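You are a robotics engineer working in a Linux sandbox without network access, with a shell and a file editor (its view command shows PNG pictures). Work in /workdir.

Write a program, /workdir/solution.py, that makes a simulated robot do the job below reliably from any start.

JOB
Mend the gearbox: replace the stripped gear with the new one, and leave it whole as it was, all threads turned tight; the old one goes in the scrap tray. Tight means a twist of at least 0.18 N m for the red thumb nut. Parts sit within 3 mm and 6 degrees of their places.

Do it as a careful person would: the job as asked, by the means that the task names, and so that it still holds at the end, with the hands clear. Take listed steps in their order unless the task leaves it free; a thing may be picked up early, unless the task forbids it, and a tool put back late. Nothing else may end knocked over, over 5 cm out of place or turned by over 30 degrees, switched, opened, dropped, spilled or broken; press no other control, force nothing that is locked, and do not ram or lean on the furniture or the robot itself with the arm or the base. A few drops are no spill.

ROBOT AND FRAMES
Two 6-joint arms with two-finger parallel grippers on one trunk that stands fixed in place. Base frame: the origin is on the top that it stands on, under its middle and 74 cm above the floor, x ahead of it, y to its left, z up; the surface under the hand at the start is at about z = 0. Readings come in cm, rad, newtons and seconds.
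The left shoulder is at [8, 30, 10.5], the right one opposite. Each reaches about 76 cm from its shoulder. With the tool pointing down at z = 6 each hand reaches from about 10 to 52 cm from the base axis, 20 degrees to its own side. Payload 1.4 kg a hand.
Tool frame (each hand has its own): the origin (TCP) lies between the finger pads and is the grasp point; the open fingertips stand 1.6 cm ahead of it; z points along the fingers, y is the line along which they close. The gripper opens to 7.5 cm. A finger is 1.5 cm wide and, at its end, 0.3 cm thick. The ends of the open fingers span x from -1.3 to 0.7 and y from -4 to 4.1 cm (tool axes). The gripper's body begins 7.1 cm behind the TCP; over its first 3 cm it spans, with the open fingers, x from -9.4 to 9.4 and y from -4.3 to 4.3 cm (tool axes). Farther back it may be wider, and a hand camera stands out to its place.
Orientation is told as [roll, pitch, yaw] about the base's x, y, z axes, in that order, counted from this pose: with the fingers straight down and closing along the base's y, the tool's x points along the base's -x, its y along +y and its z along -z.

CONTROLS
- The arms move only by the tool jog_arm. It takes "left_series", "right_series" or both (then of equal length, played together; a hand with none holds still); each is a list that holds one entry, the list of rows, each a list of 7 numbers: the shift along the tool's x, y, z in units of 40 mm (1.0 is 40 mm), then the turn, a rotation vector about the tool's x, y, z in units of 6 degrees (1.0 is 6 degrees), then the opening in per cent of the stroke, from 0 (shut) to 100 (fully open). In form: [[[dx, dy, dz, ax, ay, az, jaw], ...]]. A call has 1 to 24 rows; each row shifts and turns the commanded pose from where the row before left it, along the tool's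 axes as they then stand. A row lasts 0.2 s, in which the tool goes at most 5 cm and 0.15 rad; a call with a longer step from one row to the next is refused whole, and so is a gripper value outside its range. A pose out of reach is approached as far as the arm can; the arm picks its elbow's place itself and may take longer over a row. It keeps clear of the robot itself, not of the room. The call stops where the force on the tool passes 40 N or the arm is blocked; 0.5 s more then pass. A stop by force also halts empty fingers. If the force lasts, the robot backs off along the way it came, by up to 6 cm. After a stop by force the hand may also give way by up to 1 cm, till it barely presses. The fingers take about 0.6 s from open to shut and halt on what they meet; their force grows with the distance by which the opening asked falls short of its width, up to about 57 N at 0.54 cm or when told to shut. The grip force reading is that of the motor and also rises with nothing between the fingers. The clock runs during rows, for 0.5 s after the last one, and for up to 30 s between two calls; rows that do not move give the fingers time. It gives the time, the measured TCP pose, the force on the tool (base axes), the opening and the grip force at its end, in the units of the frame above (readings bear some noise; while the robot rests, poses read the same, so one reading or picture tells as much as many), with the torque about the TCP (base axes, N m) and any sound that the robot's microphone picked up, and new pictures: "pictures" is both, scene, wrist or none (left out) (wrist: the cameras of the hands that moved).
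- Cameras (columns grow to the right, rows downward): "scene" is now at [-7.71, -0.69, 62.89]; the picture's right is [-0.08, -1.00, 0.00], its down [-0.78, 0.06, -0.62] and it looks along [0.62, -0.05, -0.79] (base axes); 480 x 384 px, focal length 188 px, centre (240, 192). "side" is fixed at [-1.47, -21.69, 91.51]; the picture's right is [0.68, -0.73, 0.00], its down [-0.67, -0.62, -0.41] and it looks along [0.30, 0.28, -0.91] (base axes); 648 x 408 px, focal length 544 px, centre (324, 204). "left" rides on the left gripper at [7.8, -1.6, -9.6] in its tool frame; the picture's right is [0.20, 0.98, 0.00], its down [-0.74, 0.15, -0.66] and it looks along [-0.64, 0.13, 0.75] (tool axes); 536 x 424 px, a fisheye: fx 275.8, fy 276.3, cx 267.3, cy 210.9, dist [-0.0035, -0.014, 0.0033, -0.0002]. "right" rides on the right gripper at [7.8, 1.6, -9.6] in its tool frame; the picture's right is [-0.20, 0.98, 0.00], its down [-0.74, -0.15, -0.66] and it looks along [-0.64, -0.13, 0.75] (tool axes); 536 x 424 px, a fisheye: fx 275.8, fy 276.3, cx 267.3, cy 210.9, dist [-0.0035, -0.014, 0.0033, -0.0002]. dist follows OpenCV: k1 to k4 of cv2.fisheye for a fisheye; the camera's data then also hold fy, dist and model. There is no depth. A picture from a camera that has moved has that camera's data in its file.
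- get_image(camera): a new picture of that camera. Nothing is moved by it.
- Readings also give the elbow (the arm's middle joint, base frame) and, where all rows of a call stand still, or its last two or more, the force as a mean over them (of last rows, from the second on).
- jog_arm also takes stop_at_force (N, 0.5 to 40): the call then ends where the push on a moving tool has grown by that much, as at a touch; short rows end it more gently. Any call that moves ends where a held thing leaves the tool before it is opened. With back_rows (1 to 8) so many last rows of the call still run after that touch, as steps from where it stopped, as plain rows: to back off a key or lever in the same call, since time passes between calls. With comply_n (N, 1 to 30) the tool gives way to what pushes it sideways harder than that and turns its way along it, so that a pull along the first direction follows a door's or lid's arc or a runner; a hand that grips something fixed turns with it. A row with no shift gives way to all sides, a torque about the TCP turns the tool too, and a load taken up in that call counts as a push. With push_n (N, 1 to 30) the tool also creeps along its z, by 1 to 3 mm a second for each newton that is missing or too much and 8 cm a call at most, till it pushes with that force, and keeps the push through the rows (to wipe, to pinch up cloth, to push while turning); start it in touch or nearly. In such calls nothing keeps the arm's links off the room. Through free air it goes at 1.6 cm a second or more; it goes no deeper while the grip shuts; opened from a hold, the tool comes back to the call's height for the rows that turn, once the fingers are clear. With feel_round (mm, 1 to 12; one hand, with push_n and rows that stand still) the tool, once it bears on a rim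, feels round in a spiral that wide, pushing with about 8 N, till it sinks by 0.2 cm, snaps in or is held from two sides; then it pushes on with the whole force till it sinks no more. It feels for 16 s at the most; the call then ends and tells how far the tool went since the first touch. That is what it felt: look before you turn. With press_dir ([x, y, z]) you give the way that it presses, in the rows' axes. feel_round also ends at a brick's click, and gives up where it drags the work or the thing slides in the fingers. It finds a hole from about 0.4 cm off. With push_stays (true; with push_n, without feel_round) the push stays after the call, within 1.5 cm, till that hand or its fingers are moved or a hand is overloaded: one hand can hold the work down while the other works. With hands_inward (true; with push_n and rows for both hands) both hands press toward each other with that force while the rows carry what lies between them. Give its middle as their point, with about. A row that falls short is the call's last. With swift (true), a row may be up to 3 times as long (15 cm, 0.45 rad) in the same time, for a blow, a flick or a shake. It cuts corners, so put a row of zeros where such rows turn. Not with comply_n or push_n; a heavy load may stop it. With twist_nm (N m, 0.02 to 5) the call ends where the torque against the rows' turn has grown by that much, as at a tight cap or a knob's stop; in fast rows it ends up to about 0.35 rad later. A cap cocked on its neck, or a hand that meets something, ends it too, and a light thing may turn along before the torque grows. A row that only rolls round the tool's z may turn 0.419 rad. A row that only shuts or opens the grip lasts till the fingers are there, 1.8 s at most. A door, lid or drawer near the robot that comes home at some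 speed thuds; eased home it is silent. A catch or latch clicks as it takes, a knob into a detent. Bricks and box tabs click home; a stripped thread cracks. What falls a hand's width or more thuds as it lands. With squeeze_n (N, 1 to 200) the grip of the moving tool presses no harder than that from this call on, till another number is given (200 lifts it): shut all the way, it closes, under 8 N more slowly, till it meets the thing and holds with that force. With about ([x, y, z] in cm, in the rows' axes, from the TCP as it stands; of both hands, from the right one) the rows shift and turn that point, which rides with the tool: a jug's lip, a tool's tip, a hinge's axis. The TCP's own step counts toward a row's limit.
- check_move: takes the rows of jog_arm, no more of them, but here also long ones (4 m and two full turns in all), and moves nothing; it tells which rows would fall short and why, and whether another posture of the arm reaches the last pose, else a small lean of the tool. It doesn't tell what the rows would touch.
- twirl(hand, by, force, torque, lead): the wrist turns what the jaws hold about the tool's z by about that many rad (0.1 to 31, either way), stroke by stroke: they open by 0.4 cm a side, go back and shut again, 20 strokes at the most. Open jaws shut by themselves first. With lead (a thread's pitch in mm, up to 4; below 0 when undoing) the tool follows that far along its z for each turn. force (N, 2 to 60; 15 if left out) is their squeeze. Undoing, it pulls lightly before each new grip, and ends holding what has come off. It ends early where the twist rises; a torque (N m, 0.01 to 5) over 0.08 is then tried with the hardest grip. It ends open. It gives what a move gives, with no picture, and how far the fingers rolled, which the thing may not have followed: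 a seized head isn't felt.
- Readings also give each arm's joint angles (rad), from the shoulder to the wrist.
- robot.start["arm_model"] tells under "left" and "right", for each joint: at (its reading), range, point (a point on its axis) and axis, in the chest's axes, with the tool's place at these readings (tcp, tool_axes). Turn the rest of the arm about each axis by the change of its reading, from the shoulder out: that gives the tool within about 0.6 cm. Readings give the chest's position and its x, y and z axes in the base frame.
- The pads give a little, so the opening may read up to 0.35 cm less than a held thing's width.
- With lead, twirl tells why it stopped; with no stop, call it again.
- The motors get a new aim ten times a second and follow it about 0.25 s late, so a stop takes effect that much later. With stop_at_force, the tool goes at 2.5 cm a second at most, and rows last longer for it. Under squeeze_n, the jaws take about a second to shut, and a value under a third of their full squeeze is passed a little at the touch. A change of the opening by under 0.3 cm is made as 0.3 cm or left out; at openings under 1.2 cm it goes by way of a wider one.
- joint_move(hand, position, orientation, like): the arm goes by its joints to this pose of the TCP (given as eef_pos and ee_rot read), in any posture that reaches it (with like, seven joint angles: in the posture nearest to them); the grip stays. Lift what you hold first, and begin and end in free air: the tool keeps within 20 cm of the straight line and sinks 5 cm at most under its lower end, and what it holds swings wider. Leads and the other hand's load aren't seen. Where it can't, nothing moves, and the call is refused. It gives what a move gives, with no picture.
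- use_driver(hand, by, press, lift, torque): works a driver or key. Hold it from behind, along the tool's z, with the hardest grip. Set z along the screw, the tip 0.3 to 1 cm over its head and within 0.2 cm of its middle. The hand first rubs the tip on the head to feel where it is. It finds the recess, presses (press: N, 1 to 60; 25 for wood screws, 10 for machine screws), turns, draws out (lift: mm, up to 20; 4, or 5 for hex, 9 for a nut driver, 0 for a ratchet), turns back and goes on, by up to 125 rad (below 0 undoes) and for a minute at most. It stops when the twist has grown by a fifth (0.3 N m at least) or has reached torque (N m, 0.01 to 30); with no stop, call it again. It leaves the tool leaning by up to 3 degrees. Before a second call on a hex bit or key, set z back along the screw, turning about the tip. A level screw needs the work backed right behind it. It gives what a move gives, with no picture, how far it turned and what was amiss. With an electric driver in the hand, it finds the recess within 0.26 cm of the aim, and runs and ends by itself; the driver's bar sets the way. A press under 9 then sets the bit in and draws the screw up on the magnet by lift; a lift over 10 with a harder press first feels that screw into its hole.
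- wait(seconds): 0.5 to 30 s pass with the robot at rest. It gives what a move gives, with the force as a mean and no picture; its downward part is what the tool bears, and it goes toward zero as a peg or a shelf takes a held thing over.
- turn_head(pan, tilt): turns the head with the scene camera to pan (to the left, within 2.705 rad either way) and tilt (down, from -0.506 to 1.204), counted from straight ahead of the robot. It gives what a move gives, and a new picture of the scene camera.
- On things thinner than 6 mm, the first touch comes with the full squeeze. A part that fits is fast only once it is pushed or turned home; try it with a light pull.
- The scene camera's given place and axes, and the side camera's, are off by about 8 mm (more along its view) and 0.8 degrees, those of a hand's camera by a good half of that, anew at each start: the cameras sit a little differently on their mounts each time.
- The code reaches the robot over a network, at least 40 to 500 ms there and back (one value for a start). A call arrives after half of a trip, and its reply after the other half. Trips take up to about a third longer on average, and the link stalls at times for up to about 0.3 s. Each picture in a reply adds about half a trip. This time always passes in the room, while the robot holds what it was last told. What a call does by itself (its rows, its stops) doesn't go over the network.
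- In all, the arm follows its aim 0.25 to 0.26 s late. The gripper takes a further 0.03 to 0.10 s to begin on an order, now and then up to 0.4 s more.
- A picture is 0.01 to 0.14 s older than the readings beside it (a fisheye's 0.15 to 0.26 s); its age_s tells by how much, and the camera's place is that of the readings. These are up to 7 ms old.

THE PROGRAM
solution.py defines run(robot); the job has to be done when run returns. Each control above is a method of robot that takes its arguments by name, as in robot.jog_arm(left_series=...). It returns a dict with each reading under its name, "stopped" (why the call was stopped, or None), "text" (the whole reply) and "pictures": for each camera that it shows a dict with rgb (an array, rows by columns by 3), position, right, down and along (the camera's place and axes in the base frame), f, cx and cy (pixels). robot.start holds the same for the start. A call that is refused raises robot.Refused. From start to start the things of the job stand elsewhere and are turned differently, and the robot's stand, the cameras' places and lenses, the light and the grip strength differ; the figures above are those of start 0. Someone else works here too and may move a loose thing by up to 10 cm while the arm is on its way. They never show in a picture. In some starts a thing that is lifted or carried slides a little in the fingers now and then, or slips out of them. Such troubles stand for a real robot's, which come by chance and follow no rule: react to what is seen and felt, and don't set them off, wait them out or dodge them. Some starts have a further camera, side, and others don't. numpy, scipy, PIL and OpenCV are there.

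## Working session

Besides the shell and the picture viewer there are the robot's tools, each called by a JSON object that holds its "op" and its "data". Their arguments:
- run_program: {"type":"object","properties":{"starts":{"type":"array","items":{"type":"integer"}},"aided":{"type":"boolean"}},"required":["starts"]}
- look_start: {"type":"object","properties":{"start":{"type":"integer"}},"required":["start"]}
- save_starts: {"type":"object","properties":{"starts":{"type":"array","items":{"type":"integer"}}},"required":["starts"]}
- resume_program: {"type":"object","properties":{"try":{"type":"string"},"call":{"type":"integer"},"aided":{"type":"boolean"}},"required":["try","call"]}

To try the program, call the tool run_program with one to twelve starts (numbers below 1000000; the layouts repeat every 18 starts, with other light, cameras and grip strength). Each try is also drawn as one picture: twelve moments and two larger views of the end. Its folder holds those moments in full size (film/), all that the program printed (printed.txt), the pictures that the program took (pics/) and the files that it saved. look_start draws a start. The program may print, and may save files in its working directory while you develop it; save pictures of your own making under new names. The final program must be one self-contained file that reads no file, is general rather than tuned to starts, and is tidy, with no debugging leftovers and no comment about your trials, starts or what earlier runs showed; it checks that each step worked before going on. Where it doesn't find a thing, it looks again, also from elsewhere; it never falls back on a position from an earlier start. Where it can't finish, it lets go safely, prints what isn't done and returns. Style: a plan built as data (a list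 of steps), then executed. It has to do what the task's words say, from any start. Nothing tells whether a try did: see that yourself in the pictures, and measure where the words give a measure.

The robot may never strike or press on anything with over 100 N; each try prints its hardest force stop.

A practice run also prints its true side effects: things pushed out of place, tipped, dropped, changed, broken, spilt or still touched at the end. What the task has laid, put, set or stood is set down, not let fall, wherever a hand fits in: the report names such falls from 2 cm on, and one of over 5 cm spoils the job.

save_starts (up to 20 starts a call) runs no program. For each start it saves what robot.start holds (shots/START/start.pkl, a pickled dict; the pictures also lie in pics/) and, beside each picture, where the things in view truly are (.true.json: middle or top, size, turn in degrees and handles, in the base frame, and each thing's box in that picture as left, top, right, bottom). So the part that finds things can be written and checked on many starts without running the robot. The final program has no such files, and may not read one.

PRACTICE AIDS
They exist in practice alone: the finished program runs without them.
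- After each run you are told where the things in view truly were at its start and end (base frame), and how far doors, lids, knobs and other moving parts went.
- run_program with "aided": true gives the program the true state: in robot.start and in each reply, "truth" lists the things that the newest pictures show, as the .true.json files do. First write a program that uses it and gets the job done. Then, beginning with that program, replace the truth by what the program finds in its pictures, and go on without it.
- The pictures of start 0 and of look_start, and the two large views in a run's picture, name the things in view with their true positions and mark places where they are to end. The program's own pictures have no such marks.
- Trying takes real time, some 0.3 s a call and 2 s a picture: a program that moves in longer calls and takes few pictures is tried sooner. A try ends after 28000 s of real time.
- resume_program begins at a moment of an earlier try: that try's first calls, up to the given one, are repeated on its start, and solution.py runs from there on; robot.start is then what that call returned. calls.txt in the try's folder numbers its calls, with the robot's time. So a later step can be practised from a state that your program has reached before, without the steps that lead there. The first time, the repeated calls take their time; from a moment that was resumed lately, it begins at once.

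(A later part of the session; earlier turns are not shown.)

```bash
cd /workdir; cat src/e_find.py src/f_job.py
```

```text
# ----------------------------------------------------- finding things by colour

def chroma(colours):
    """Red and blue against green, as logarithms."""
    logs = np.log(np.maximum(colours, 0) + 8)
    return logs[..., [0, 2]] - logs[..., 1:2]


def ramp(values, low, high):
    return np.clip((values - low) / (high - low), 0, 1)


def commonest_chroma(colours):
    values = chroma(colours)
    mode = np.median(values, 0)
    for radius in (0.3, 0.2, 0.12, 0.08, 0.06, 0.06):
        mode = values[length(values - mode) <= max(radius, length(values - mode).min())].mean(0)
    return mode


# Each of these rates colours from 0 to 1, given their chroma against that of the table.

def redness(tint, colours):
    return ramp(tint[..., 0], 0.35, 0.65)


def greyness(tint, colours):
    return ramp(tint @ [-1, 1], 0.1, 0.4)


def blueness(tint, colours):
    return ramp(-tint[..., 0], 0.25, 0.38)


def whiteness(tint, colours):
    brightness = np.sqrt(np.maximum(colours[..., 0], 0) / 255)
    return greyness(tint, colours) * brightness * (1.2 - blueness(tint, colours))


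def yellowness(tint, colours):
    return ramp(-tint[..., 1], 0.05, 0.3) * (1 - redness(tint, colours))


def grey_or_red(tint, colours):
    return np.maximum(greyness(tint, colours), redness(tint, colours))


class Chart:
    """A picture redrawn from above as if all of it lay at one height."""

    def __init__(self, picture, z, centre, half, cell):
        self.cell = cell
        steps = [np.arange(c - h, c + h, cell) for c, h in zip(centre, np.broadcast_to(half, 2))]
        self.points = np.stack(np.meshgrid(*steps, [z], indexing="ij"), -1)[:, :, 0]
        pixels = picture.pixels(self.points)
        self.colours, self.shown = picture.colours(pixels), picture.shows(pixels)

    def rate(self, rating, table):
        return rating(chroma(self.colours) - table, self.colours)

    def match(self, feature, half, turns):
        """Places and turns at which a round or oblong patch stands out, with scores, best first."""
        border = 0.6 + 0.1 * np.max(half)
        size = int((np.hypot(*np.broadcast_to(half, 2)) + border + 0.5) / self.cell)
        offsets = np.stack(np.mgrid[-size:size + 1, -size:size + 1], -1) * self.cell

        def mean(layer, kernel):
            kernel = np.float32(kernel / kernel.sum())
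            return cv2.filter2D(np.float32(layer * self.shown), -1, kernel, borderType=cv2.BORDER_CONSTANT)

        scores = []
        for yaw in turns:
            local = offsets @ upright(0, 0, 0, yaw)[:2, :2]
            beyond = length(local) - half if np.ndim(half) == 0 else (np.abs(local) - half).max(-1)
            patch, ring = beyond < 0, (beyond > 0.4) & (beyond < 0.4 + border)
            sides = [ring & (way * local[..., axis] > 0) for way in (1, -1) for axis in (0, 1)]
            inside = mean(feature, patch) / np.maximum(mean(1, patch), 0.75)
            outside = [1 - mean(1 - feature, side) / np.maximum(mean(1, side), 0.4) for side in sides]
            scores.append(inside - np.max(outside, 0))
        best, turn = np.max(scores, 0), np.asarray(turns)[np.argmax(scores, 0)]
        peaks = (best == ndimage.maximum_filter(best, 2 * int(1.5 / self.cell) + 1)) & (best > 0.08)
        found = [(best[i, j], self.points[i, j], turn[i, j]) for i, j in np.argwhere(peaks)]
        return sorted(found, key=lambda peak: -peak[0])


# What the program knows of each kind of thing: its edge model; the colour, half size and height
# of the patch that gives it away; half its footprint and its height; and, for a part, how high
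# above its lower face the TCP goes, and how wide it is there.
Kind = namedtuple("Kind", "model colour patch patch_z half top grip_z width")
CASE = Kind(None, grey_or_red, (9.4, 3.5), CASE_TOP, (10.8, 5.6), 7.5, None, None)
TRAY = Kind(None, redness, (6.3, 5.3), 2.5, (6.5, 5.5), 3.2, None, None)
NUT = Kind(nut_model, redness, 1.3, 1.0, (1.3, 1.3), NUT_HEIGHT, 2.1, 2.5)
COVER = Kind(cover_model, redness, (2.1, 0.7), 1.5, CASE_HALF, HANDLE_TOP, 2.45, 1.15)
NEW_GEAR = Kind(gear_model, whiteness, 2.0, 1.0, (2.4, 2.4), GEAR_HEIGHT, 2.7, 1.6)
OLD_GEAR = NEW_GEAR._replace(colour=yellowness)


class Thing:
    """Something on the table. A part of the gearbox has a seat: its pose in the gearbox's frame."""

    def __init__(self, name, kind, seat=None, fitted=False):
        self.name, self.kind, self.seat, self.fitted = name, kind, seat, fitted
        self.round = np.ndim(kind.patch) == 0
        self.pose = None  # where it was last seen
        self.held = None  # its pose in the tool's frame while a hand has it

    def distance(self, points):
        """How far points are from its bounding box."""
        local = apply(inverse(self.pose), points)
        beyond = np.abs(local) - [*self.kind.half, 0]
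        beyond[..., 2] = local[..., 2] - self.kind.top
        return length(np.maximum(beyond, 0))

    def covers(self, other):
        """Whether a pose lies within its footprint."""
        return (np.abs(apply(inverse(self.pose), other[:3, 3])[:2]) < self.kind.half).all()

    def hides(self, points, picture):
        """Which points it may hide in a picture."""
        local, half = inverse(self.pose), np.add(self.kind.half, 0.7)
        return behind_box(apply(local, points), apply(local, picture.pose[:3, 3]),
                          [*-half, -1], [*half, 0.8 * self.kind.top])

    def sightings(self, picture, table, floor, centre, half):
        """Poses at which its colour and size show if it stands at the floor's height, with scores."""
        kind = self.kind
        chart = Chart(picture, floor + kind.patch_z, centre, half, np.clip(np.min(kind.patch) / 8, 0.2, 0.4))
        yaw = -np.pi / 2 if self.pose is None else yaw_of(self.pose)
        turns = [yaw] if self.round else yaw + np.radians(np.arange(-90, 90, 6))
        found = chart.match(chart.rate(kind.colour, table), kind.patch, turns)
        return [(score, upright(*point[:2], floor, turn)) for score, point, turn in found]


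WORK_CENTRE, WORK_HALF = (26, 0), (24, 46)
# Points on the outside of the gripper and its camera, in the tool's frame.
GRIPPER = np.array([(x, way * y, z) for way in (1, -1) for x, y, z in (
    (0, 2.3, 1.6), (-2.5, 2.6, -0.5), (0.6, 2.8, -1.2), (-4, 3, -2.4), (-5.7, 3, -4.3), (0.6, 4.5, -5.2),
    (-9.4, 4.3, -7.1), (-4.5, 4.3, -7.1), (4.5, 4.3, -7.1), (9.4, 4.3, -7.1), (11, 2, -9))])


class Room:
    """Where the table is bare and flat, and where other people's things may stand."""

    def __init__(self, picture, table, things):
        self.chart = chart = Chart(picture, 0, WORK_CENTRE, WORK_HALF, 0.5)
        ours = np.any([thing.hides(chart.points.reshape(-1, 3), picture) for thing in things], 0)
        ours = ours.reshape(chart.shown.shape)
        wood = chart.shown & (chart.rate(lambda tint, _: length(tint), table) < 0.13)
        blue = chart.shown & (chart.rate(blueness, table) > 0.8)
        blue &= chart.colours[..., 1] > 0.4 * np.median(chart.colours[wood][:, 1])
        wood, blue = self.large_patches(wood), self.large_patches(blue)
        self.flat = np.maximum(self.depth(wood), self.depth(blue))
        self.open = self.depth(ndimage.binary_closing(wood | blue | ours, np.ones((5, 5))))
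        self.wood = chart.points[::3, ::3][self.depth(wood & ~ours)[::3, ::3] > 2]

    @staticmethod
    def large_patches(mask):
        mask = ndimage.binary_opening(ndimage.median_filter(mask, 3), np.ones((5, 5)))
        labels, _ = ndimage.label(mask)
        return mask & (np.bincount(labels.ravel())[labels] > 500)

    def depth(self, mask):
        """How far each cell lies inside a region."""
        return ndimage.distance_transform_edt(np.pad(mask, 1))[1:-1, 1:-1] * self.chart.cell

    def read(self, layer, points):
        cells = np.round((points[..., :2] - self.chart.points[0, 0, :2]) / self.chart.cell).astype(int)
        cells = np.clip(cells, 0, np.subtract(layer.shape, 1))
        return layer[cells[..., 0], cells[..., 1]]

    def table_chroma(self, picture):
        """The chroma that the table has in a picture."""
        pixels = picture.pixels(self.wood)[None]
        colours = picture.colours(pixels)[picture.shows(pixels)]
        return commonest_chroma(colours if len(colours) > 20 else picture.smooth[::8, ::8].reshape(-1, 3))

    def crowding(self, poses, shape, layer, things, wanted):
        """By how much a shape of points falls short of the wanted clearance, at each of many poses."""
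        poses = np.asarray(poses)
        points = np.einsum("nij,kj->nki", poses[:, :3, :3], shape) + poses[:, None, :3, 3]
        clearance = np.min([self.read(layer, points)] + [thing.distance(points) for thing in things], 0)
        return np.maximum(wanted - clearance, 0).max(1) ** 2


# ------------------------------------------------- what is known, and looking

NARROW, WIDE = (8, 5, 3, 2, 2), (24, 16, 11, 7, 4, 3, 2, 2)
ALL_ROUND = np.arange(24) * np.pi / 12
HEAD_POSES = ((0, 0.95), (0.35, 1.05), (-0.35, 1.05))
FLOORS = (0.2, WELL_FLOOR, COVER_TOP)


class Job:
    """The robot, the things, and how to find and approach them."""

    def __init__(self, robot):
        self.link = Link(robot)
        self.hands = {side: Hand(self.link, side) for side in ("right", "left")}
        self.case = Thing("gearbox", CASE)
        self.tray = Thing("scrap tray", TRAY)
        self.cover = Thing("cover", COVER, upright(0, 0, CASE_TOP), True)
        self.nuts = [Thing(f"{side} nut", NUT, upright(x, 0, COVER_TOP), True)
                     for side, x in (("right", STUD_X), ("left", -STUD_X))]
        self.old = Thing("stripped gear", OLD_GEAR, upright(SHAFT_X, 0, WELL_FLOOR), True)
        self.new = Thing("new gear", NEW_GEAR, upright(SHAFT_X, 0, WELL_FLOOR))
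        self.parts = [self.cover, *self.nuts, self.old, self.new]
        self.room = None
        self.working = list(self.hands.values())

    def named(self, name):
        return {**self.hands, **{part.name: part for part in self.parts}}[name]

    def where(self, thing):
        return self.case.pose @ thing.seat if thing.fitted else thing.pose

    def lying(self, *but):
        """The things that lie on the table."""
        return [thing for thing in (self.case, self.tray, *self.parts)
                if thing.pose is not None and not thing.fitted and thing.held is None and thing not in but]

    # -- moving

    def nearest_hand(self, *places):
        return min(self.hands.values(), key=lambda hand: max(hand.chain.polar(place)[0] for place in places))

    def rest(self, hand):
        hand.travel(pointing_down(*hand.chain.position(20, 0, 13), 0))
        self.working.remove(hand)

    def make_way(self, hand=None):
        """Put every hand but this one out of the way."""
        for other in [other for other in self.working if other is not hand]:
            self.rest(other)
        self.working = [hand] if hand else []

    def choose(self, hand, poses, costs=0.0):
        """The index of the tool pose that suits the arm best and leaves the gripper most room."""
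        self.make_way(hand)
        others = [thing for thing in self.lying() if not thing.covers(poses[0])]
        costs = costs + self.room.crowding(poses, GRIPPER, self.room.open, others, 2.0)
        costs = costs + np.array([hand.strain(some) for some in poses])
        for index in np.argsort(costs):
            if costs[index] < 40 and hand.allows(poses[index]):
                note("choose", hand.side, poses[index][:3, 3], np.degrees(yaw_of(poses[index])), costs[index], hand.solve(poses[index])[5])  #D
                return index
        raise Trouble(f"the {hand.side} hand cannot get to {poses[0][:3, 3].round(1)}")

    def hover(self, hand, place):
        """Bring a hand's camera to where it has a good view of a place."""
        distance, bearing, _ = hand.chain.polar(place)
        position = hand.chain.position(np.clip(distance, 17, 41), bearing, TRAVEL_HEIGHT + 1)
        poses = [pointing_down(*position, yaw) for yaw in ALL_ROUND[::2]]
        hand.travel(poses[self.choose(hand, poses)])

    def approach(self, hand, thing, options, costs=0.0):
        """Bring the tool over a thing, wherever it now is. Options are tool poses in the thing's frame."""
        for _ in range(4):
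            before = thing.pose
            option = options[self.choose(hand, [before @ option for option in options], costs)]
            goal = before @ option
            hand.travel(raised(goal, max(TRAVEL_HEIGHT - goal[2, 3], 2)))
            if not self.spot(thing, hand.look()):
                self.seek(thing)
            elif apart(goal, thing.pose @ option) < 2:
                return option
        raise Trouble(f"the {thing.name} does not stay where it is seen")

    # -- looking

    def fit(self, thing, picture, guess, reaches, tilt):
        """The fit of a thing near a guess, or None if it is not there."""
        if thing is self.case:
            ends = [np.sign(nut.seat[0, 3]) for nut in self.nuts if nut.fitted]
            model, least, share = case_model(ends, self.cover.fitted), 80, 0.55
        else:
            model, least, share = thing.kind.model, 30 if thing.round else 100, 0.45
        fit = Fit(picture, levelled(guess), model, [2, 2, 1, tilt, tilt, 0.15], reaches)
        twins = [other for other in self.lying(thing) if other.kind.model is thing.kind.model is not None]
        note("fit", thing.name, fit.count, fit.share, v6(fit.pose), err(thing, fit.pose)) if thing is not self.case or fit.share < 0.7 else 0  #D
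        if fit.count < least or fit.share < share or abs(fit.pose[2, 3] - guess[2, 3]) > 2.5:
            return None
        return None if any(twin.covers(fit.pose) for twin in twins) else fit

    def sightings(self, thing, picture, centre, half):
        """The few likeliest poses of a thing by its colour."""
        table = self.room.table_chroma(picture)
        found = []
        for floor in FLOORS if thing.seat is not None else [0]:
            found += [(score, place) for score, place in thing.sightings(picture, table, floor, centre, half)
                      if floor < 1 or self.case.covers(place)]
        return sorted(found, key=lambda sighting: -sighting[0])[:5]

    def spot(self, thing, picture, tilt=0.03):
        """Take a thing's pose from a hand's picture. Returns whether it shows there."""
        below = picture.pose[:2, 3] + 8 * picture.pose[:2, 2]
        if thing is self.tray:
            found = self.sightings(thing, picture, below, 24)
            note("tray", [(s, v6(p)) for s, p in found[:2]], err(thing, found[0][1]) if found else "")  #D
            poses = [place for score, place in found if score > 0.5]
        else:
            fits = [self.fit(thing, picture, thing.pose, reaches, tilt) for reaches in (NARROW, WIDE)]
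            if not any(fits):
                fits = [self.fit(thing, picture, place, WIDE, 0.3)
                        for _, place in self.sightings(thing, picture, below, 22)]
            poses = [fit.pose for fit in sorted(filter(None, fits), key=lambda fit: -fit.count)]
        if poses:
            lies_flat = thing is not self.case and tilt_of(poses[0]) < 0.12
            thing.pose = levelled(poses[0]) if lies_flat else poses[0]
        return bool(poses)

    def scene_pictures(self):
        yield Picture(self.link.call("get_image", camera="scene")["pictures"]["scene"])
        for pan, tilt in HEAD_POSES:
            yield Picture(self.link.call("turn_head", pan=pan, tilt=tilt)["pictures"]["scene"])

    def leads(self, thing):
        """Places to look for a thing: where it was, where the head's camera may see it, then all over."""
        if thing.pose is not None:
            yield thing.pose
        self.make_way()
        for _, place in self.sightings(thing, next(self.scene_pictures()), WORK_CENTRE, WORK_HALF)[:3]:
            yield place
        for x, y in ((22, -12), (32, -25), (34, -6), (22, 12), (32, 25), (34, 6)):
            yield upright(x, y, 0, -np.pi / 2)

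    def seek(self, thing):
        """Look for a thing from one place after another."""
        for lead in self.leads(thing):
            note("seek", thing.name, lead[:3, 3])  #D
            hand = self.nearest_hand(lead)
            try:
                self.hover(hand, lead)
            except Trouble:
                self.recover()
                continue
            thing.pose = lead if thing.pose is None else thing.pose
            if self.spot(thing, hand.look(), 0.15):
                return
        raise Trouble(f"the {thing.name} is not to be found")

    def watch(self, hand, picture):
        """See where the hand's load sits in its fingers."""
        part, tool = hand.load, hand.tool()
        if abs(hand.reading("width") - part.kind.width) > 0.5:
            raise Trouble(f"the {part.name} is no longer in the grip")
        firm, loose = [Fit(picture, tool @ part.held, part.kind.model, spread, reaches) for spread, reaches in (
            ([0.05, 0.05, 0.05, 0.005, 0.005, 0.005], NARROW[1:]), ([0.5, 0.1, 0.5, 0.02, 0.2, 0.02], WIDE))]
        best = loose if loose.count > 1.2 * firm.count + 4 else firm
        note("watch", part.name, firm.count, firm.share, loose.count, loose.share, v6(inverse(tool @ part.held) @ firm.pose), v6(inverse(tool @ part.held) @ loose.pose), err(part, best.pose))  #D
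        if best.count > 20 and best.share > 0.5:
            part.held = inverse(tool) @ best.pose

    def recover(self):
        """After a trouble: note what has left the fingers, and let go of what is fixed."""
        for hand in self.hands.values():
            part, width = hand.load, hand.reading("width")
            if part and abs(width - part.kind.width) > 0.5:
                place = hand.tool() @ part.held
                part.pose = upright(*place[:2, 3], 0, yaw_of(place))
                part.held = hand.load = None
            if hand.load is None and hand.jaw == 0:
                hand.relax()
                hand.grip(max(width + 1.3, 3))
```

```bash
cd /workdir; cat src/g_steps.py src/z_main.py
```

```text
# --------------------------------------------------------- getting ready

def survey(job):
    """Find the gearbox, the tray, the new gear and the free room with the head's camera."""
    for picture in job.scene_pictures():
        chart = Chart(picture, 0, (24, 0), (20, 25), 1.0)
        table = commonest_chroma(chart.colours[chart.shown])
        seen = []
        for thing, least in ((job.case, 0.45), (job.tray, 0.4), (job.new, 0.2)):
            thing.pose = None
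            for score, place in thing.sightings(picture, table, 0.2, WORK_CENTRE, WORK_HALF):
                if score > least and not any(other.hides(place[None, :3, 3], picture)[0] for other in seen):
                    thing.pose = place
                    seen.append(thing)
                    note("survey", thing.name, score, err(thing, place))  #D
                    break
        if job.case in seen:
            job.room = Room(picture, table, seen)
        if len(seen) == 3:
            return
    if job.case not in seen:
        raise Trouble("the gearbox is not in sight")


def draw_back(job):
    job.make_way()


def calibrate(job, hand):
    """Find how the hand's camera and joints are off, from several views of the gearbox."""
    job.hover(hand, job.case.pose)
    if not job.spot(job.case, hand.look(), 0.15):
        job.seek(job.case)
        job.hover(hand, job.case.pose)
    distance, bearing, _ = hand.chain.polar(job.case.pose)
    pictures, views = [], []
    for roll, nearer, height in ((1.0, 0, 11), (0.4, 2, 13), (-0.2, 5, 12), (-0.9, 1, 11.5), (1.5, 3, 12), (0, 9, 13)):
        position = hand.chain.position(np.clip(distance - nearer, 17, 39 + 3 * abs(roll)), bearing, height)
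        goal = pointing_down(*position, bearing - roll * hand.chain.mirror)
        if len(views) < 4 and hand.allows(goal):
            hand.travel(goal)
            picture = hand.look()
            if job.spot(job.case, picture, 0.15):
                pictures.append(picture)
                views.append((hand.joints(), inverse(picture.pose) @ job.case.pose))
    if len(views) < 3:
        raise Trouble("too few good views of the gearbox")
    if hand.fit_mount(pictures) < 0.5:
        raise Trouble("the fingers do not show clearly")
    if hand.fit_offset(views, upright(*job.case.pose[:2, 3], 0, yaw_of(job.case.pose))) > 5:
        raise Trouble("the views of the gearbox do not agree")
    job.case.pose = hand.pose_at(views[-1][0]) @ hand.mount @ views[-1][1]


# -------------------------------------------------- picking and setting down

PITCH = 0.1
REACH = 47.0


def opening(part):
    return part.kind.width + 1.5


def crosswise(poses):
    """A cost for tool poses in the gearbox's frame that look along it and see little of its ends."""
    return np.array([0.6 * some[0, 0] ** 2 for some in poses])


def grasps(part):
    return [pointing_down(0, 0, part.kind.grip_z, turn) for turn in (ALL_ROUND if part.round else (0, np.pi))]


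def follow_up(job, hand, thing):
    """Look once more from close by. Returns the picture."""
    before, picture = thing.pose, hand.look()
    if not job.spot(thing, picture) or apart(before, thing.pose) > 1:
        raise Trouble(f"the {thing.name} is not where it was")
    return picture


def close_on(hand, part, squeeze):
    width = hand.grip(0, squeeze)
    if abs(width - part.kind.width) > 0.35:
        raise Trouble(f"the fingers closed to {width:.1f} cm on the {part.name}")


def take_up(hand, part, place):
    """Note that the hand holds a part that was at this place."""
    held = inverse(hand.tool()) @ place
    turn = 0 if part.round or held[1, 1] > 0 else np.pi
    part.held = pose((held[0, 3], 0, held[2, 3])) @ inverse(pointing_down(0, 0, 0, turn))
    part.fitted, hand.load = False, part


def pick(job, part, hand):
    job.make_way(hand)
    hand.grip(opening(part))
    if part.fitted:
        anchor, options = job.case, [part.seat @ grasp for grasp in grasps(part)]
        option = job.approach(hand, anchor, options, crosswise(options))
    else:
        anchor, options = part, grasps(part)
        seated = job.case.pose @ part.seat
        later = 0.0 if part.round else np.minimum([hand.strain(seated @ grasp) for grasp in options], 10)
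        option = job.approach(hand, anchor, options, later)
    hand.move(raised(anchor.pose @ option, 1.8), 1.2)
    follow_up(job, hand, anchor)
    goal = anchor.pose @ option
    hand.move(goal, 0.5)
    hand.settle(goal, 0.07, 4)
    if hand.tool()[2, 3] > goal[2, 3] + 0.5:
        raise Trouble(f"the fingers do not get down beside the {part.name}")
    close_on(hand, part, 200)
    take_up(hand, part, job.where(part))
    hand.move(raised(goal, 3.2), 0.4)


def hold(job, part, hand):
    """See to it that the hand holds the part."""
    if hand.load is part:
        return
    if not part.fitted:
        if part.pose is None:
            job.seek(part)
        other = job.nearest_hand(part.pose)
        if other is not hand and (other.load is part or hand.chain.polar(part.pose)[0] > REACH):
            hold(job, part, other)
            park(job, other, list(job.hands.values()))
    if part.fitted and part.kind is NUT:
        unscrew(job, part, hand)
    else:
        pick(job, part, hand)


def let_go(hand):
    part = hand.load
    hand.relax()
    hand.grip(opening(part))
    part.pose = levelled(hand.tool() @ part.held)
    part.held = hand.load = None
    hand.lift(2.5, 0.7)


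def set_down(job, hand, place):
    """Lower the load to a place on a level surface and let go."""
    part = hand.load
    hand.travel(raised(place, 2) @ inverse(part.held))
    job.watch(hand, hand.look())
    hand.move(raised(place, -0.4) @ inverse(part.held), 0.4)
    height = (hand.tool() @ part.held)[2, 3] - place[2, 3]
    note("set down", part.name, height, hand.reading("force"))  #D
    if height > 0.9:
        raise Trouble(f"something is in the way of the {part.name}")
    let_go(hand)


def free_places(job, part, hands):
    """Places where a part can lie clear of everything else, best first."""
    points = job.room.chart.points[::2, ::2][job.room.flat[::2, ::2] > min(part.kind.half)]
    for hand in hands:
        distance = length(points[:, :2] - hand.chain.foot)
        points = points[(distance > 17) & (distance < 42) & (points[:, 0] > 11)]
    turns = [0] if part.round else ALL_ROUND[:12]
    places = np.array([upright(*point, turn) for point in points for turn in turns]).reshape(-1, 4, 4)
    half = part.kind.half
    outline = [(x, y, 0) for x in np.linspace(-half[0], half[0], 15) for y in (-half[1], 0, half[1])]
    others = job.lying(part)
    cramped = job.room.crowding(places, outline, job.room.flat, others, 2.0)
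    costs = 3 * cramped + 0.3 * job.room.crowding(places, outline, job.room.open, others, 5.0)
    costs += 0.03 * length(places[:, :2, 3] - (job.case.pose @ part.seat)[:2, 3])
    costs += sum(0.05 * np.maximum(0, length(places[:, :2, 3] - hand.chain.foot) - 34) for hand in hands)
    if part.round and job.cover.fitted:
        costs += 0.3 * np.maximum(0, 18 - np.abs(places[:, 1, 3] - job.case.pose[1, 3]))
    note("places", part.name, len(places), np.sort(costs)[:1])  #D
    return [places[index] for index in np.argsort(costs) if cramped[index] < 1]


def park(job, hand, hands):
    """Set the hand's load down on a free place that all of these hands reach."""
    part, tried = hand.load, []
    for place in free_places(job, part, hands):
        if len(tried) < 12 and all(apart(place, other) > 3 for other in tried):
            tried.append(place)
            options = [place @ upright(0, 0, 0, turn) for turn in (ALL_ROUND[::2] if part.round else (0, np.pi))]
            try:
                place = options[job.choose(hand, [option @ inverse(part.held) for option in options])]
                set_down(job, hand, place)
            except Trouble:
                job.recover()
                if hand.load is None:
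                    raise
            else:
                return
    raise Trouble(f"there is no room for the {part.name}")


# ------------------------------------------------------------------ threads

TIGHT = 0.28


def over_stud(job, hand, nut):
    """Bring the tool over a nut's stud. Returns the yaws between which it can roll there."""
    options = [nut.seat @ grasp for grasp in grasps(nut)]
    option = job.approach(hand, job.case, options, crosswise(options))
    return hand.sweep(upright_tool(job.case.pose @ option))


def upright_tool(goal):
    return pointing_down(*goal[:3, 3], yaw_of(goal))


def at_stud(job, nut, height, yaw):
    """The tool's pose for a nut whose lower face is at this height on its stud."""
    return pointing_down(*apply(job.case.pose, [*nut.seat[:2, 3], height + NUT.grip_z]), yaw)


def nut_height(job, nut, picture):
    """How high a nut sits on its stud, or None if it is not there."""
    guess = job.case.pose @ raised(nut.seat, 0.2)
    fits = filter(None, [job.fit(nut, picture, guess, reaches, 0.03) for reaches in (NARROW, WIDE)])
    places = [inverse(job.case.pose) @ fit.pose for fit in sorted(fits, key=lambda fit: -fit.count)]
    return places[0][2, 3] if places and apart(places[0], nut.seat) < 0.4 else None


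def straddle(job, hand, nut, end):
    """Put the open fingers round a nut on its stud, at one end of their roll."""
    job.make_way(hand)
    hand.grip(opening(nut))
    sweep = over_stud(job, hand, nut)
    hand.travel(at_stud(job, nut, COVER_TOP + 2, np.mean(sweep)))
    height = nut_height(job, nut, follow_up(job, hand, job.case))
    if height is None:
        raise Trouble(f"the {nut.name} does not show on its stud")
    hand.move(at_stud(job, nut, height + 2, sweep[end]), 1)
    hand.move(at_stud(job, nut, height, sweep[end]), 0.6)
    return sweep, height


def comes_away(hand):
    """Pull lightly. If what the hand holds stays, so does the hand."""
    start, before = hand.pose_at(hand.goal), hand.tool()[2, 3]
    hand.move(raised(upright_tool(start), before + 1.1 - start[2, 3]), 0.4)
    note("pull", hand.tool()[2, 3] - before, hand.reading("force"))  #D
    if hand.tool()[2, 3] - before > 0.65:
        return True
    hand.move(start, 0.6)
    return False


def unscrew(job, nut, hand):
    """Undo a nut stroke by stroke; the hand ends holding it."""
    (low, high), height = straddle(job, hand, nut, 0)
    note("unscrew", nut.name, np.degrees(high - low), height)  #D
    while height < STUD_TOP + 0.4:
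        hand.settle(at_stud(job, nut, min(height, STUD_TOP), low), 0.12, 1)
        close_on(hand, nut, 30)
        hand.roll(low - high)
        height += PITCH * (high - low) / (2 * np.pi)
        if height > STUD_TOP - 0.25 and comes_away(hand):
            note("off at", height)  #D
            close_on(hand, nut, 200)
            take_up(hand, nut, hand.tool() @ inverse(grasps(nut)[0]))
            return
        hand.grip(NUT.width + 1.2)
        hand.roll(high - low)
    raise Trouble(f"the {nut.name} does not come off")


def start_thread(job, nut, hand):
    """Set a nut on its stud and turn it until the thread has taken."""
    hold(job, nut, hand)
    low, high = over_stud(job, hand, nut)
    turn = high - yaw_of(job.case.pose @ nut.seat @ inverse(nut.held))
    top = line_up(job, hand, raised(nut.seat, STUD_TOP - COVER_TOP) @ upright(0, 0, 0, turn), 0.35)
    hand.move(raised(top, -0.7), 0.25)
    hand.roll(high - low)
    if comes_away(hand):
        raise Trouble(f"the {nut.name} has not taken the thread")
    let_go(hand)
    nut.fitted = True


def run_down(job, nut, hand):
    """Turn a nut stroke by stroke until it meets the cover."""
    (low, high), height = straddle(job, hand, nut, 1)
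    note("run down", nut.name, np.degrees(high - low), height)  #D
    while height > COVER_TOP - 0.4:
        hand.settle(at_stud(job, nut, max(height, COVER_TOP), high), 0.12, 1)
        close_on(hand, nut, 30)
        stopped = hand.roll(high - low, twist_nm=0.1)
        note("stroke", height, hand.reading("ft_torque")[2], hand.reading("force"))  #D
        hand.grip(NUT.width + 1.2)
        if stopped:
            return
        height -= PITCH * (high - low) / (2 * np.pi)
        hand.roll(low - high)
    raise Trouble(f"the {nut.name} does not come down")


def tighten(job, nut):
    """Twist a nut with the hardest grip until it no longer gives."""
    hand = job.nearest_hand(job.where(nut))
    (low, high), height = straddle(job, hand, nut, 1)
    start = at_stud(job, nut, COVER_TOP, min(high, (low + high) / 2 + 0.4))
    for _ in range(4):
        hand.move(start, 0.5)
        hand.settle(start, 0.08, 3)
        close_on(hand, nut, 200)
        before = yaw_of(hand.tool())
        stopped = hand.roll(min(0.8, high - low), 0.035, twist_nm=TIGHT)
        given = wrap(before - yaw_of(hand.tool()))
        note("twist", given, hand.reading("ft_torque")[2], stopped is not None, tr("nut", "case"))  #D
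        hand.grip(opening(nut))
        if stopped and given < 0.1:
            hand.lift(2)
            height = nut_height(job, nut, follow_up(job, hand, job.case))
            if height is None or height > COVER_TOP + 0.25:
                raise Trouble(f"the {nut.name} is tight but not down on the cover")
            return
    raise Trouble(f"the {nut.name} does not get tight")


# ------------------------------------------------------------ fitting parts

def line_up(job, hand, seat, height):
    """Hold the load just over a pose in the gearbox's frame. Returns the tool's pose with the load there."""
    part = hand.load
    for attempt in range(4):
        goal = job.case.pose @ seat @ inverse(part.held)
        hand.travel(raised(goal, height))
        hand.settle(raised(goal, height), 0.05)
        job.watch(hand, follow_up(job, hand, job.case))
        miss = apart(hand.tool() @ part.held, job.case.pose @ raised(seat, height))
        note("line up", miss, err(part, hand.tool() @ part.held), err(job.case, job.case.pose))  #D
        if miss < 0.08 + 0.03 * attempt:
            break
    return job.case.pose @ seat @ inverse(part.held)


def press_home(job, hand, seat, clearance, wiggle):
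    """Push the load down onto its seat; where it rests on something, try again a little beside."""
    part = hand.load
    for x, y in ((0, 0), (0, 0), (0.15, 0), (-0.15, 0), (0, 0.15), (0, -0.15)):
        home = line_up(job, hand, pose((x, y, 0)) @ seat, clearance + 0.3)
        hand.move(raised(home, -0.8), 0.25)
        for turn in (0, wiggle, -2 * wiggle, wiggle):
            if turn:
                hand.roll(turn, 0.04)
            note("press", hand.tool()[2, 3] - home[2, 3], hand.reading("force"))  #D
            if hand.tool()[2, 3] - home[2, 3] < 0.25:
                let_go(hand)
                return
        hand.move(raised(home, clearance + 0.6), 0.4)
    raise Trouble(f"the {part.name} does not go down onto its seat")


def check_seated(job, hand, part):
    picture = follow_up(job, hand, job.case)
    part.pose = job.case.pose @ part.seat
    if not job.spot(part, picture):
        raise Trouble(f"the {part.name} does not show on its seat")
    off = inverse(job.case.pose @ part.seat) @ part.pose
    note("seated", part.name, v6(off))  #D
    if length(off[:2, 3]) > 0.3 or off[2, 3] > 0.35:
        raise Trouble(f"the {part.name} is not on its seat")
    part.fitted = True


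# ----------------------------------------------------------------- the steps

def set_aside(job, part):
    hand = job.nearest_hand(job.where(part)) if part.held is None else next(
        hand for hand in job.hands.values() if hand.load is part)
    hold(job, part, hand)
    park(job, hand, [hand])


def tell_ends_apart(job):
    """The gearbox is alike from both ends, but for its gears: see on which side the stripped one is."""
    hand = job.nearest_hand(job.case.pose, job.tray.pose)
    options = [pointing_down(0, 0, 9, turn) for turn in ALL_ROUND]
    job.approach(hand, job.case, options, 3 * crosswise(options))
    picture = follow_up(job, hand, job.case)
    flips = [upright(0, 0, 0, turn) for turn in (0, np.pi)]
    fits = [job.fit(job.old, picture, job.case.pose @ flip @ job.old.seat, NARROW, 0.03) for flip in flips]
    counts = [fit.count if fit else 0 for fit in fits]
    if max(counts) == 0:
        raise Trouble("the stripped gear does not show")
    flip = flips[int(np.argmax(counts))]
    job.case.pose = job.case.pose @ flip
    for part in (job.cover, *job.nuts):
        part.seat = flip @ part.seat


def scrap(job, part):
    if job.tray.pose is None:
        job.seek(job.tray)
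    hand = job.nearest_hand(job.tray.pose)
    hold(job, part, hand)
    floor = upright(0, 0, 0.4)
    option = job.approach(hand, job.tray, [floor @ upright(0, 0, 0, turn) @ inverse(part.held) for turn in ALL_ROUND])
    set_down(job, hand, job.tray.pose @ option @ part.held)
    hand.lift(4)
    picture = hand.look()
    if not job.spot(job.tray, picture) or not job.tray.covers(part.pose):
        raise Trouble(f"the {part.name} is not in the tray")


def meshing_turn(job, hand, picture):
    """How to turn the held gear in the gearbox's frame so that its teeth fall between the large gear's."""
    large, clear = tooth_phase(picture, job.case.pose @ upright(GEARS[2][0], 0, WELL_FLOOR), 26, 2.65, 0.4, -BLUE)
    own, own_clear = tooth_phase(picture, hand.tool() @ hand.load.held, 22, 2.0, GEAR_DISC, RED)
    note("teeth", np.degrees([large, own]), clear, own_clear)  #D
    return np.pi / 22 - 26 / 22 * large - own


def fit_gear(job, gear):
    if gear.pose is None:
        job.seek(gear)
    hand = job.nearest_hand(job.case.pose, gear.pose)
    hold(job, gear, hand)
    options = [gear.seat @ upright(0, 0, 0, turn) @ inverse(gear.held) for turn in ALL_ROUND]
    seat = job.approach(hand, job.case, options, crosswise(options)) @ gear.held
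    picture = follow_up(job, hand, job.case)
    job.watch(hand, picture)
    turn = wrap(meshing_turn(job, hand, picture) - yaw_of(seat), 2 * np.pi / 22)
    press_home(job, hand, gear.seat @ upright(0, 0, 0, yaw_of(seat) + turn), GEAR_HEIGHT, 0.12)
    check_seated(job, hand, gear)


def fit_cover(job, cover):
    hand = job.nearest_hand(job.case.pose, cover.pose)
    hold(job, cover, hand)
    options = [cover.seat @ upright(0, 0, 0, turn) @ inverse(cover.held) for turn in (0, np.pi)]
    seat = job.approach(hand, job.case, options, np.array([0, 15])) @ cover.held
    press_home(job, hand, seat, STUD_TOP - CASE_TOP, 0.02)
    cover.seat = seat
    check_seated(job, hand, cover)


def screw_on(job, nut):
    hand = job.nearest_hand(job.case.pose @ nut.seat)
    if not nut.fitted:
        start_thread(job, nut, hand)
    run_down(job, nut, hand)


# ------------------------------------------------------------------ the plan

Step = namedtuple("Step", "words action names", defaults=[()])
PLAN = [
    Step("look over the table", survey),
    Step("draw the hands back", draw_back),
    Step("calibrate the left hand", calibrate, ["left"]),
    Step("calibrate the right hand", calibrate, ["right"]),
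    Step("undo the right nut", set_aside, ["right nut"]),
    Step("undo the left nut", set_aside, ["left nut"]),
    Step("lift the cover off", set_aside, ["cover"]),
    Step("find the stripped gear", tell_ends_apart),
    Step("put the stripped gear in the scrap tray", scrap, ["stripped gear"]),
    Step("fit the new gear", fit_gear, ["new gear"]),
    Step("fit the cover", fit_cover, ["cover"]),
    Step("screw the right nut on", screw_on, ["right nut"]),
    Step("tighten the right nut", tighten, ["right nut"]),
    Step("screw the left nut on", screw_on, ["left nut"]),
    Step("tighten the left nut", tighten, ["left nut"]),
    Step("take the hands clear", draw_back),
]
TRIES = 6


def carry_out(job, step):
    """Try a step until it works. Returns the last trouble if it never does."""
    for _ in range(TRIES):
        try:
            note("==", step.words)  #D
            job.recover()
            step.action(job, *map(job.named, step.names))
            return None
        except Trouble as trouble:
            last = trouble
            note("TROUBLE", trouble)  #D
            print(step.words, "-", trouble)  #D
    return last


def give_up(job):
    """Set down what the hands hold and take them clear."""
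    for hand in job.hands.values():
        with suppress(Trouble):
            job.recover()
            if hand.load:
                park(job, hand, [hand])
    with suppress(Trouble):
        job.make_way()


def run(robot):
    job = Job(robot)
    for index, step in enumerate(PLAN):
        trouble = carry_out(job, step)
        if trouble:
            give_up(job)
            print(f"Stopped: {trouble}. Not done: {'; '.join(step.words for step in PLAN[index:])}.")
            return
    print("The gearbox is mended.")
```

```bash
cd /workdir; cat src/dbg.py src/mk.py src/xm.py; cat dev/t11.py; ls runs; du -sh runs; nproc
```

```text
RESUME=None
class Log:
    def __init__(s,robot):
        s.old=[]
        if RESUME: s.old=pickle.load(open(f'/workdir/runs/{RESUME[0]}/log.pkl','rb'))[:RESUME[1]+1]
        s.start=s.old[0][2] if s.old else robot.start
        s.r=robot;s.log=[('start',{},s.start)];s.Refused=robot.Refused;s.notes=[];s.truth=s.start.get('truth') or []
        global LOG;LOG=s
    def __getattr__(s,n):
        f=getattr(s.r,n)
        def g(**k):
            if len(s.log)<len(s.old):
                m,k0,o=s.old[len(s.log)];assert m==n,('replay differs',len(s.log),m,n)
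                for key in k0:
                    if key.endswith('series'): assert np.shape(k0[key])==np.shape(k[key]) and np.allclose(k0[key],k[key],atol=0.02),('replay rows differ',len(s.log))
            else: o=f(**k)
            s.log.append((n,k,o))
            if o.get('pictures') and o.get('truth') is not None: s.truth=o['truth']
            for l in o.get('text','').split('\n'):
                if any(w in l for w in ('sound','heard','microphone')): note('SOUND',l)
            return o
        return g
    def save(s): pickle.dump(s.log,open('log.pkl','wb'));open('notes.txt','w').write('\n'.join(s.notes)+'\n')
LOG=None
def _f(a):
    if isinstance(a,(float,np.floating)): return f'{a:.2f}'
    if isinstance(a,(np.ndarray,list,tuple)): return '['+' '.join(_f(x) for x in a)+']'
    return str(a)
def note(*a):
    t=' '.join(map(_f,a))
    if LOG is None: print(t)
    else: LOG.notes.append(f'[{len(LOG.log)-1}] '+t)
def truths(n): return [t for t in LOG.truth if n in t['name'] and 'centre' in t]
def tr(*names): return [(t['name'][:9],t['centre'],t['yaw'],t['tilt']) for n in names for t in truths(n)]
def v6(T):
    v=to_vector(T);return np.r_[v[:3],np.degrees(v[3:])]
def sheet(ims,cols,path='/workdir/dev/v.png'):
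    h=max(i.shape[0] for i in ims);w=max(i.shape[1] for i in ims);rows=(len(ims)+cols-1)//cols;S=np.zeros((h*rows,w*cols,3),np.uint8)
    for k,i in enumerate(ims): S[k//cols*h:k//cols*h+i.shape[0],k%cols*w:k%cols*w+i.shape[1]]=i
    cv2.imwrite(path,S[...,::-1])
def drawfit(pic,f,z=3,box=None):
    edges,pixels,weight,miss,inv=f.dbg;P=pic.pixels(apply(f.pose,edges[:,:3]))
    if box is None: lo=np.maximum(P[inv].min(0)-12,0).astype(int);hi=(P[inv].max(0)+12).astype(int)
    else: lo,hi=np.array(box[:2]),np.array(box[2:])
    im=cv2.resize(pic.rgb[lo[1]:hi[1],lo[0]:hi[0]],None,fx=z,fy=z,interpolation=cv2.INTER_CUBIC)
    for p,w,r,v in zip(P-lo,weight,miss,inv):
        if v: cv2.circle(im,tuple(int(round(x*16)) for x in (p+.5)*z-.5),16,(0,255,0) if w>0 and abs(r)<0.8 else (0,255,255),-1,cv2.LINE_AA,4)
    return im
def keep(hand,picture):
    if LOG: LOG.log[-1][2]['dbg']=dict(side=hand.side,pose=picture.pose,mount=hand.mount,width=picture.width,tool=hand.tool(),free=np.packbits(picture.free))
def load(run): return pickle.load(open(f'/workdir/runs/{run}/log.pkl','rb'))
def getpic(L,i):
    o=L[i][2];d=o['dbg'];p=Picture(o['pictures'][d['side']]);p.pose=d['pose'];p.width=d['width'];p.tool=d['tool'];p.truth=o.get('truth');p.free=np.unpackbits(d['free'])[:p.free.size].reshape(p.free.shape);return p
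TNAME={'gearbox':'gearbox case','scrap tray':'scrap tray','cover':'gearbox cover','right nut':'thumb nut','left nut':'thumb nut','stripped gear':'stripped gear','new gear':'new gear'}
def err(thing,P):
    if LOG is None: return ''
    ts=truths(TNAME[thing.name])
    if not ts: return ''
    t=min(ts,key=lambda t:length(P[:2,3]-t['centre'][:2]))
    return 'e'+_f(np.r_[P[:2,3]-t['centre'][:2],P[2,3]-t['foot_top_z'][0]])+(f" y{np.degrees(wrap(yaw_of(P)-np.radians(t['yaw']),np.pi)):.0f}" if not thing.round else '')+(f" tilt{t['tilt']}" if t['tilt'] else '')
def lags(hand,path,lead):
    if LOG is None or len(path)<4: return
    LOG.log[-1][2]['lag']=dict(side=hand.side,way=np.where(np.abs(lead)>=LAG*.99,np.sign(lead),0),lag=hand.aim-hand.joints(),load=hand.load and hand.load.name,jaw=hand.jaw,q=hand.goal)
import sys,glob,os
# mk.py [main.py] [resume_run call]   |   mk.py final      (xm.py = the job with logging)
os.chdir('/workdir/src');a=sys.argv[1:]
parts=sorted(glob.glob('[a-h]_*.py'));lib=''.join(open(p).read() for p in parts)+open('z_main.py').read()
if a and a[0]=='final':
    open('../solution.py','w').write(''.join(l for l in lib.splitlines(True) if not l.rstrip().endswith('#D')))
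else:
    lib+=open('dbg.py').read();open('/workdir/dev/L.py','w').write(lib)
    if a: open('../solution.py','w').write(lib+open(a[0]).read()+(f"\nRESUME=('{a[1]}',{a[2]})\n" if len(a)>1 else ''))
run0=run
def run(robot):
    r=Log(robot)
    try: run0(r)
    finally: r.save()
from L import *
import sys,glob
FR=np.array([4,11,9,7,2,7])*1e-3
D=[]
for d in sorted(glob.glob(f'/workdir/runs/{sys.argv[1]}_start*')):
    L=load(d.split('/')[-1])
    for side in ('right','left'):
        ch=Chain(L[0][2],side);seq=[]
        for i,(n,k,o) in enumerate(L):
            if side+'_series' in k and n=='jog_arm':
                if o['stopped']: seq.append(None)
                elif 'lag' in o:
                    g=o['lag'];contact=g['jaw']==0 and (g['load'] is None or abs(o[side+'_force'][2])>5)
                    if not contact:
                        q=backq=ch.backward(pose(o[side+'_eef_pos'],Rotation.from_euler('xyz',o[side+'_ee_rot']).as_rotvec())@FINGERS_DOWN)
                        if q is not None: seq.append((q,ch.forward(q+g['lag']),g['way'],g['load'],i,np.r_[o[side+'_force'],o[side+'_ft_torque']]))
        D.append((d,side,ch,seq))
pickle.dump(D,open('/tmp/D.pkl','wb'))
def sim(g,first=.8):
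    R=[]
    for d,side,ch,seq in D:
        E=np.eye(4);gain=first
        for s in seq:
            if s is None: E=np.eye(4);gain=first;continue
            q,A,way,ld,i,W=s;J=ch.jacobian(q)[1];dv=(E@A)[:3,3]-ch.forward(q)[:3,3];dr=Rotation.from_matrix((E@A)[:3,:3]@ch.forward(q)[:3,:3].T).as_rotvec()
            lag=np.linalg.solve(J,np.r_[dv,dr]);r=np.where(way!=0,lag-way*FR,lag-np.clip(lag,-FR,FR))
            R.append(np.r_[np.where(way!=0,r,np.nan),(J@r)[:3]/10,ld=='cover',gain>g+.01])
            if g: E=ch.forward(q+lag-gain*r)@inverse(A)
            gain=g+(gain-g)*.4
    return np.array(R)
np.set_printoptions(precision=1,suppress=True)
for g in (0,.2,.35,.5,.7):
    R=sim(g);m=(R[:,9]==0)&(R[:,10]==0);print(g,m.sum(),np.sqrt(np.nanmean(R[m,:9]**2,0))*[1e3,1e3,1e3,1e3,1e3,1e3,100,100,100],'cover',np.nanmean(R[R[:,9]==1,:6],0)*1e3)
002_start1
003_start0
004_start1
004_start13
004_start16
005_start1
006_start1
007_start1
008_start1
009_start1
010_start1
011_start1
012_start1
013_start1
013_start13
013_start3
014_start0
014_start1
014_start10
014_start16
014_start17
014_start2
014_start4
014_start5
014_start6
014_start7
014_start8
014_start9
015_start2
016_start9
017_start8
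rep
2.0G	runs
2
```

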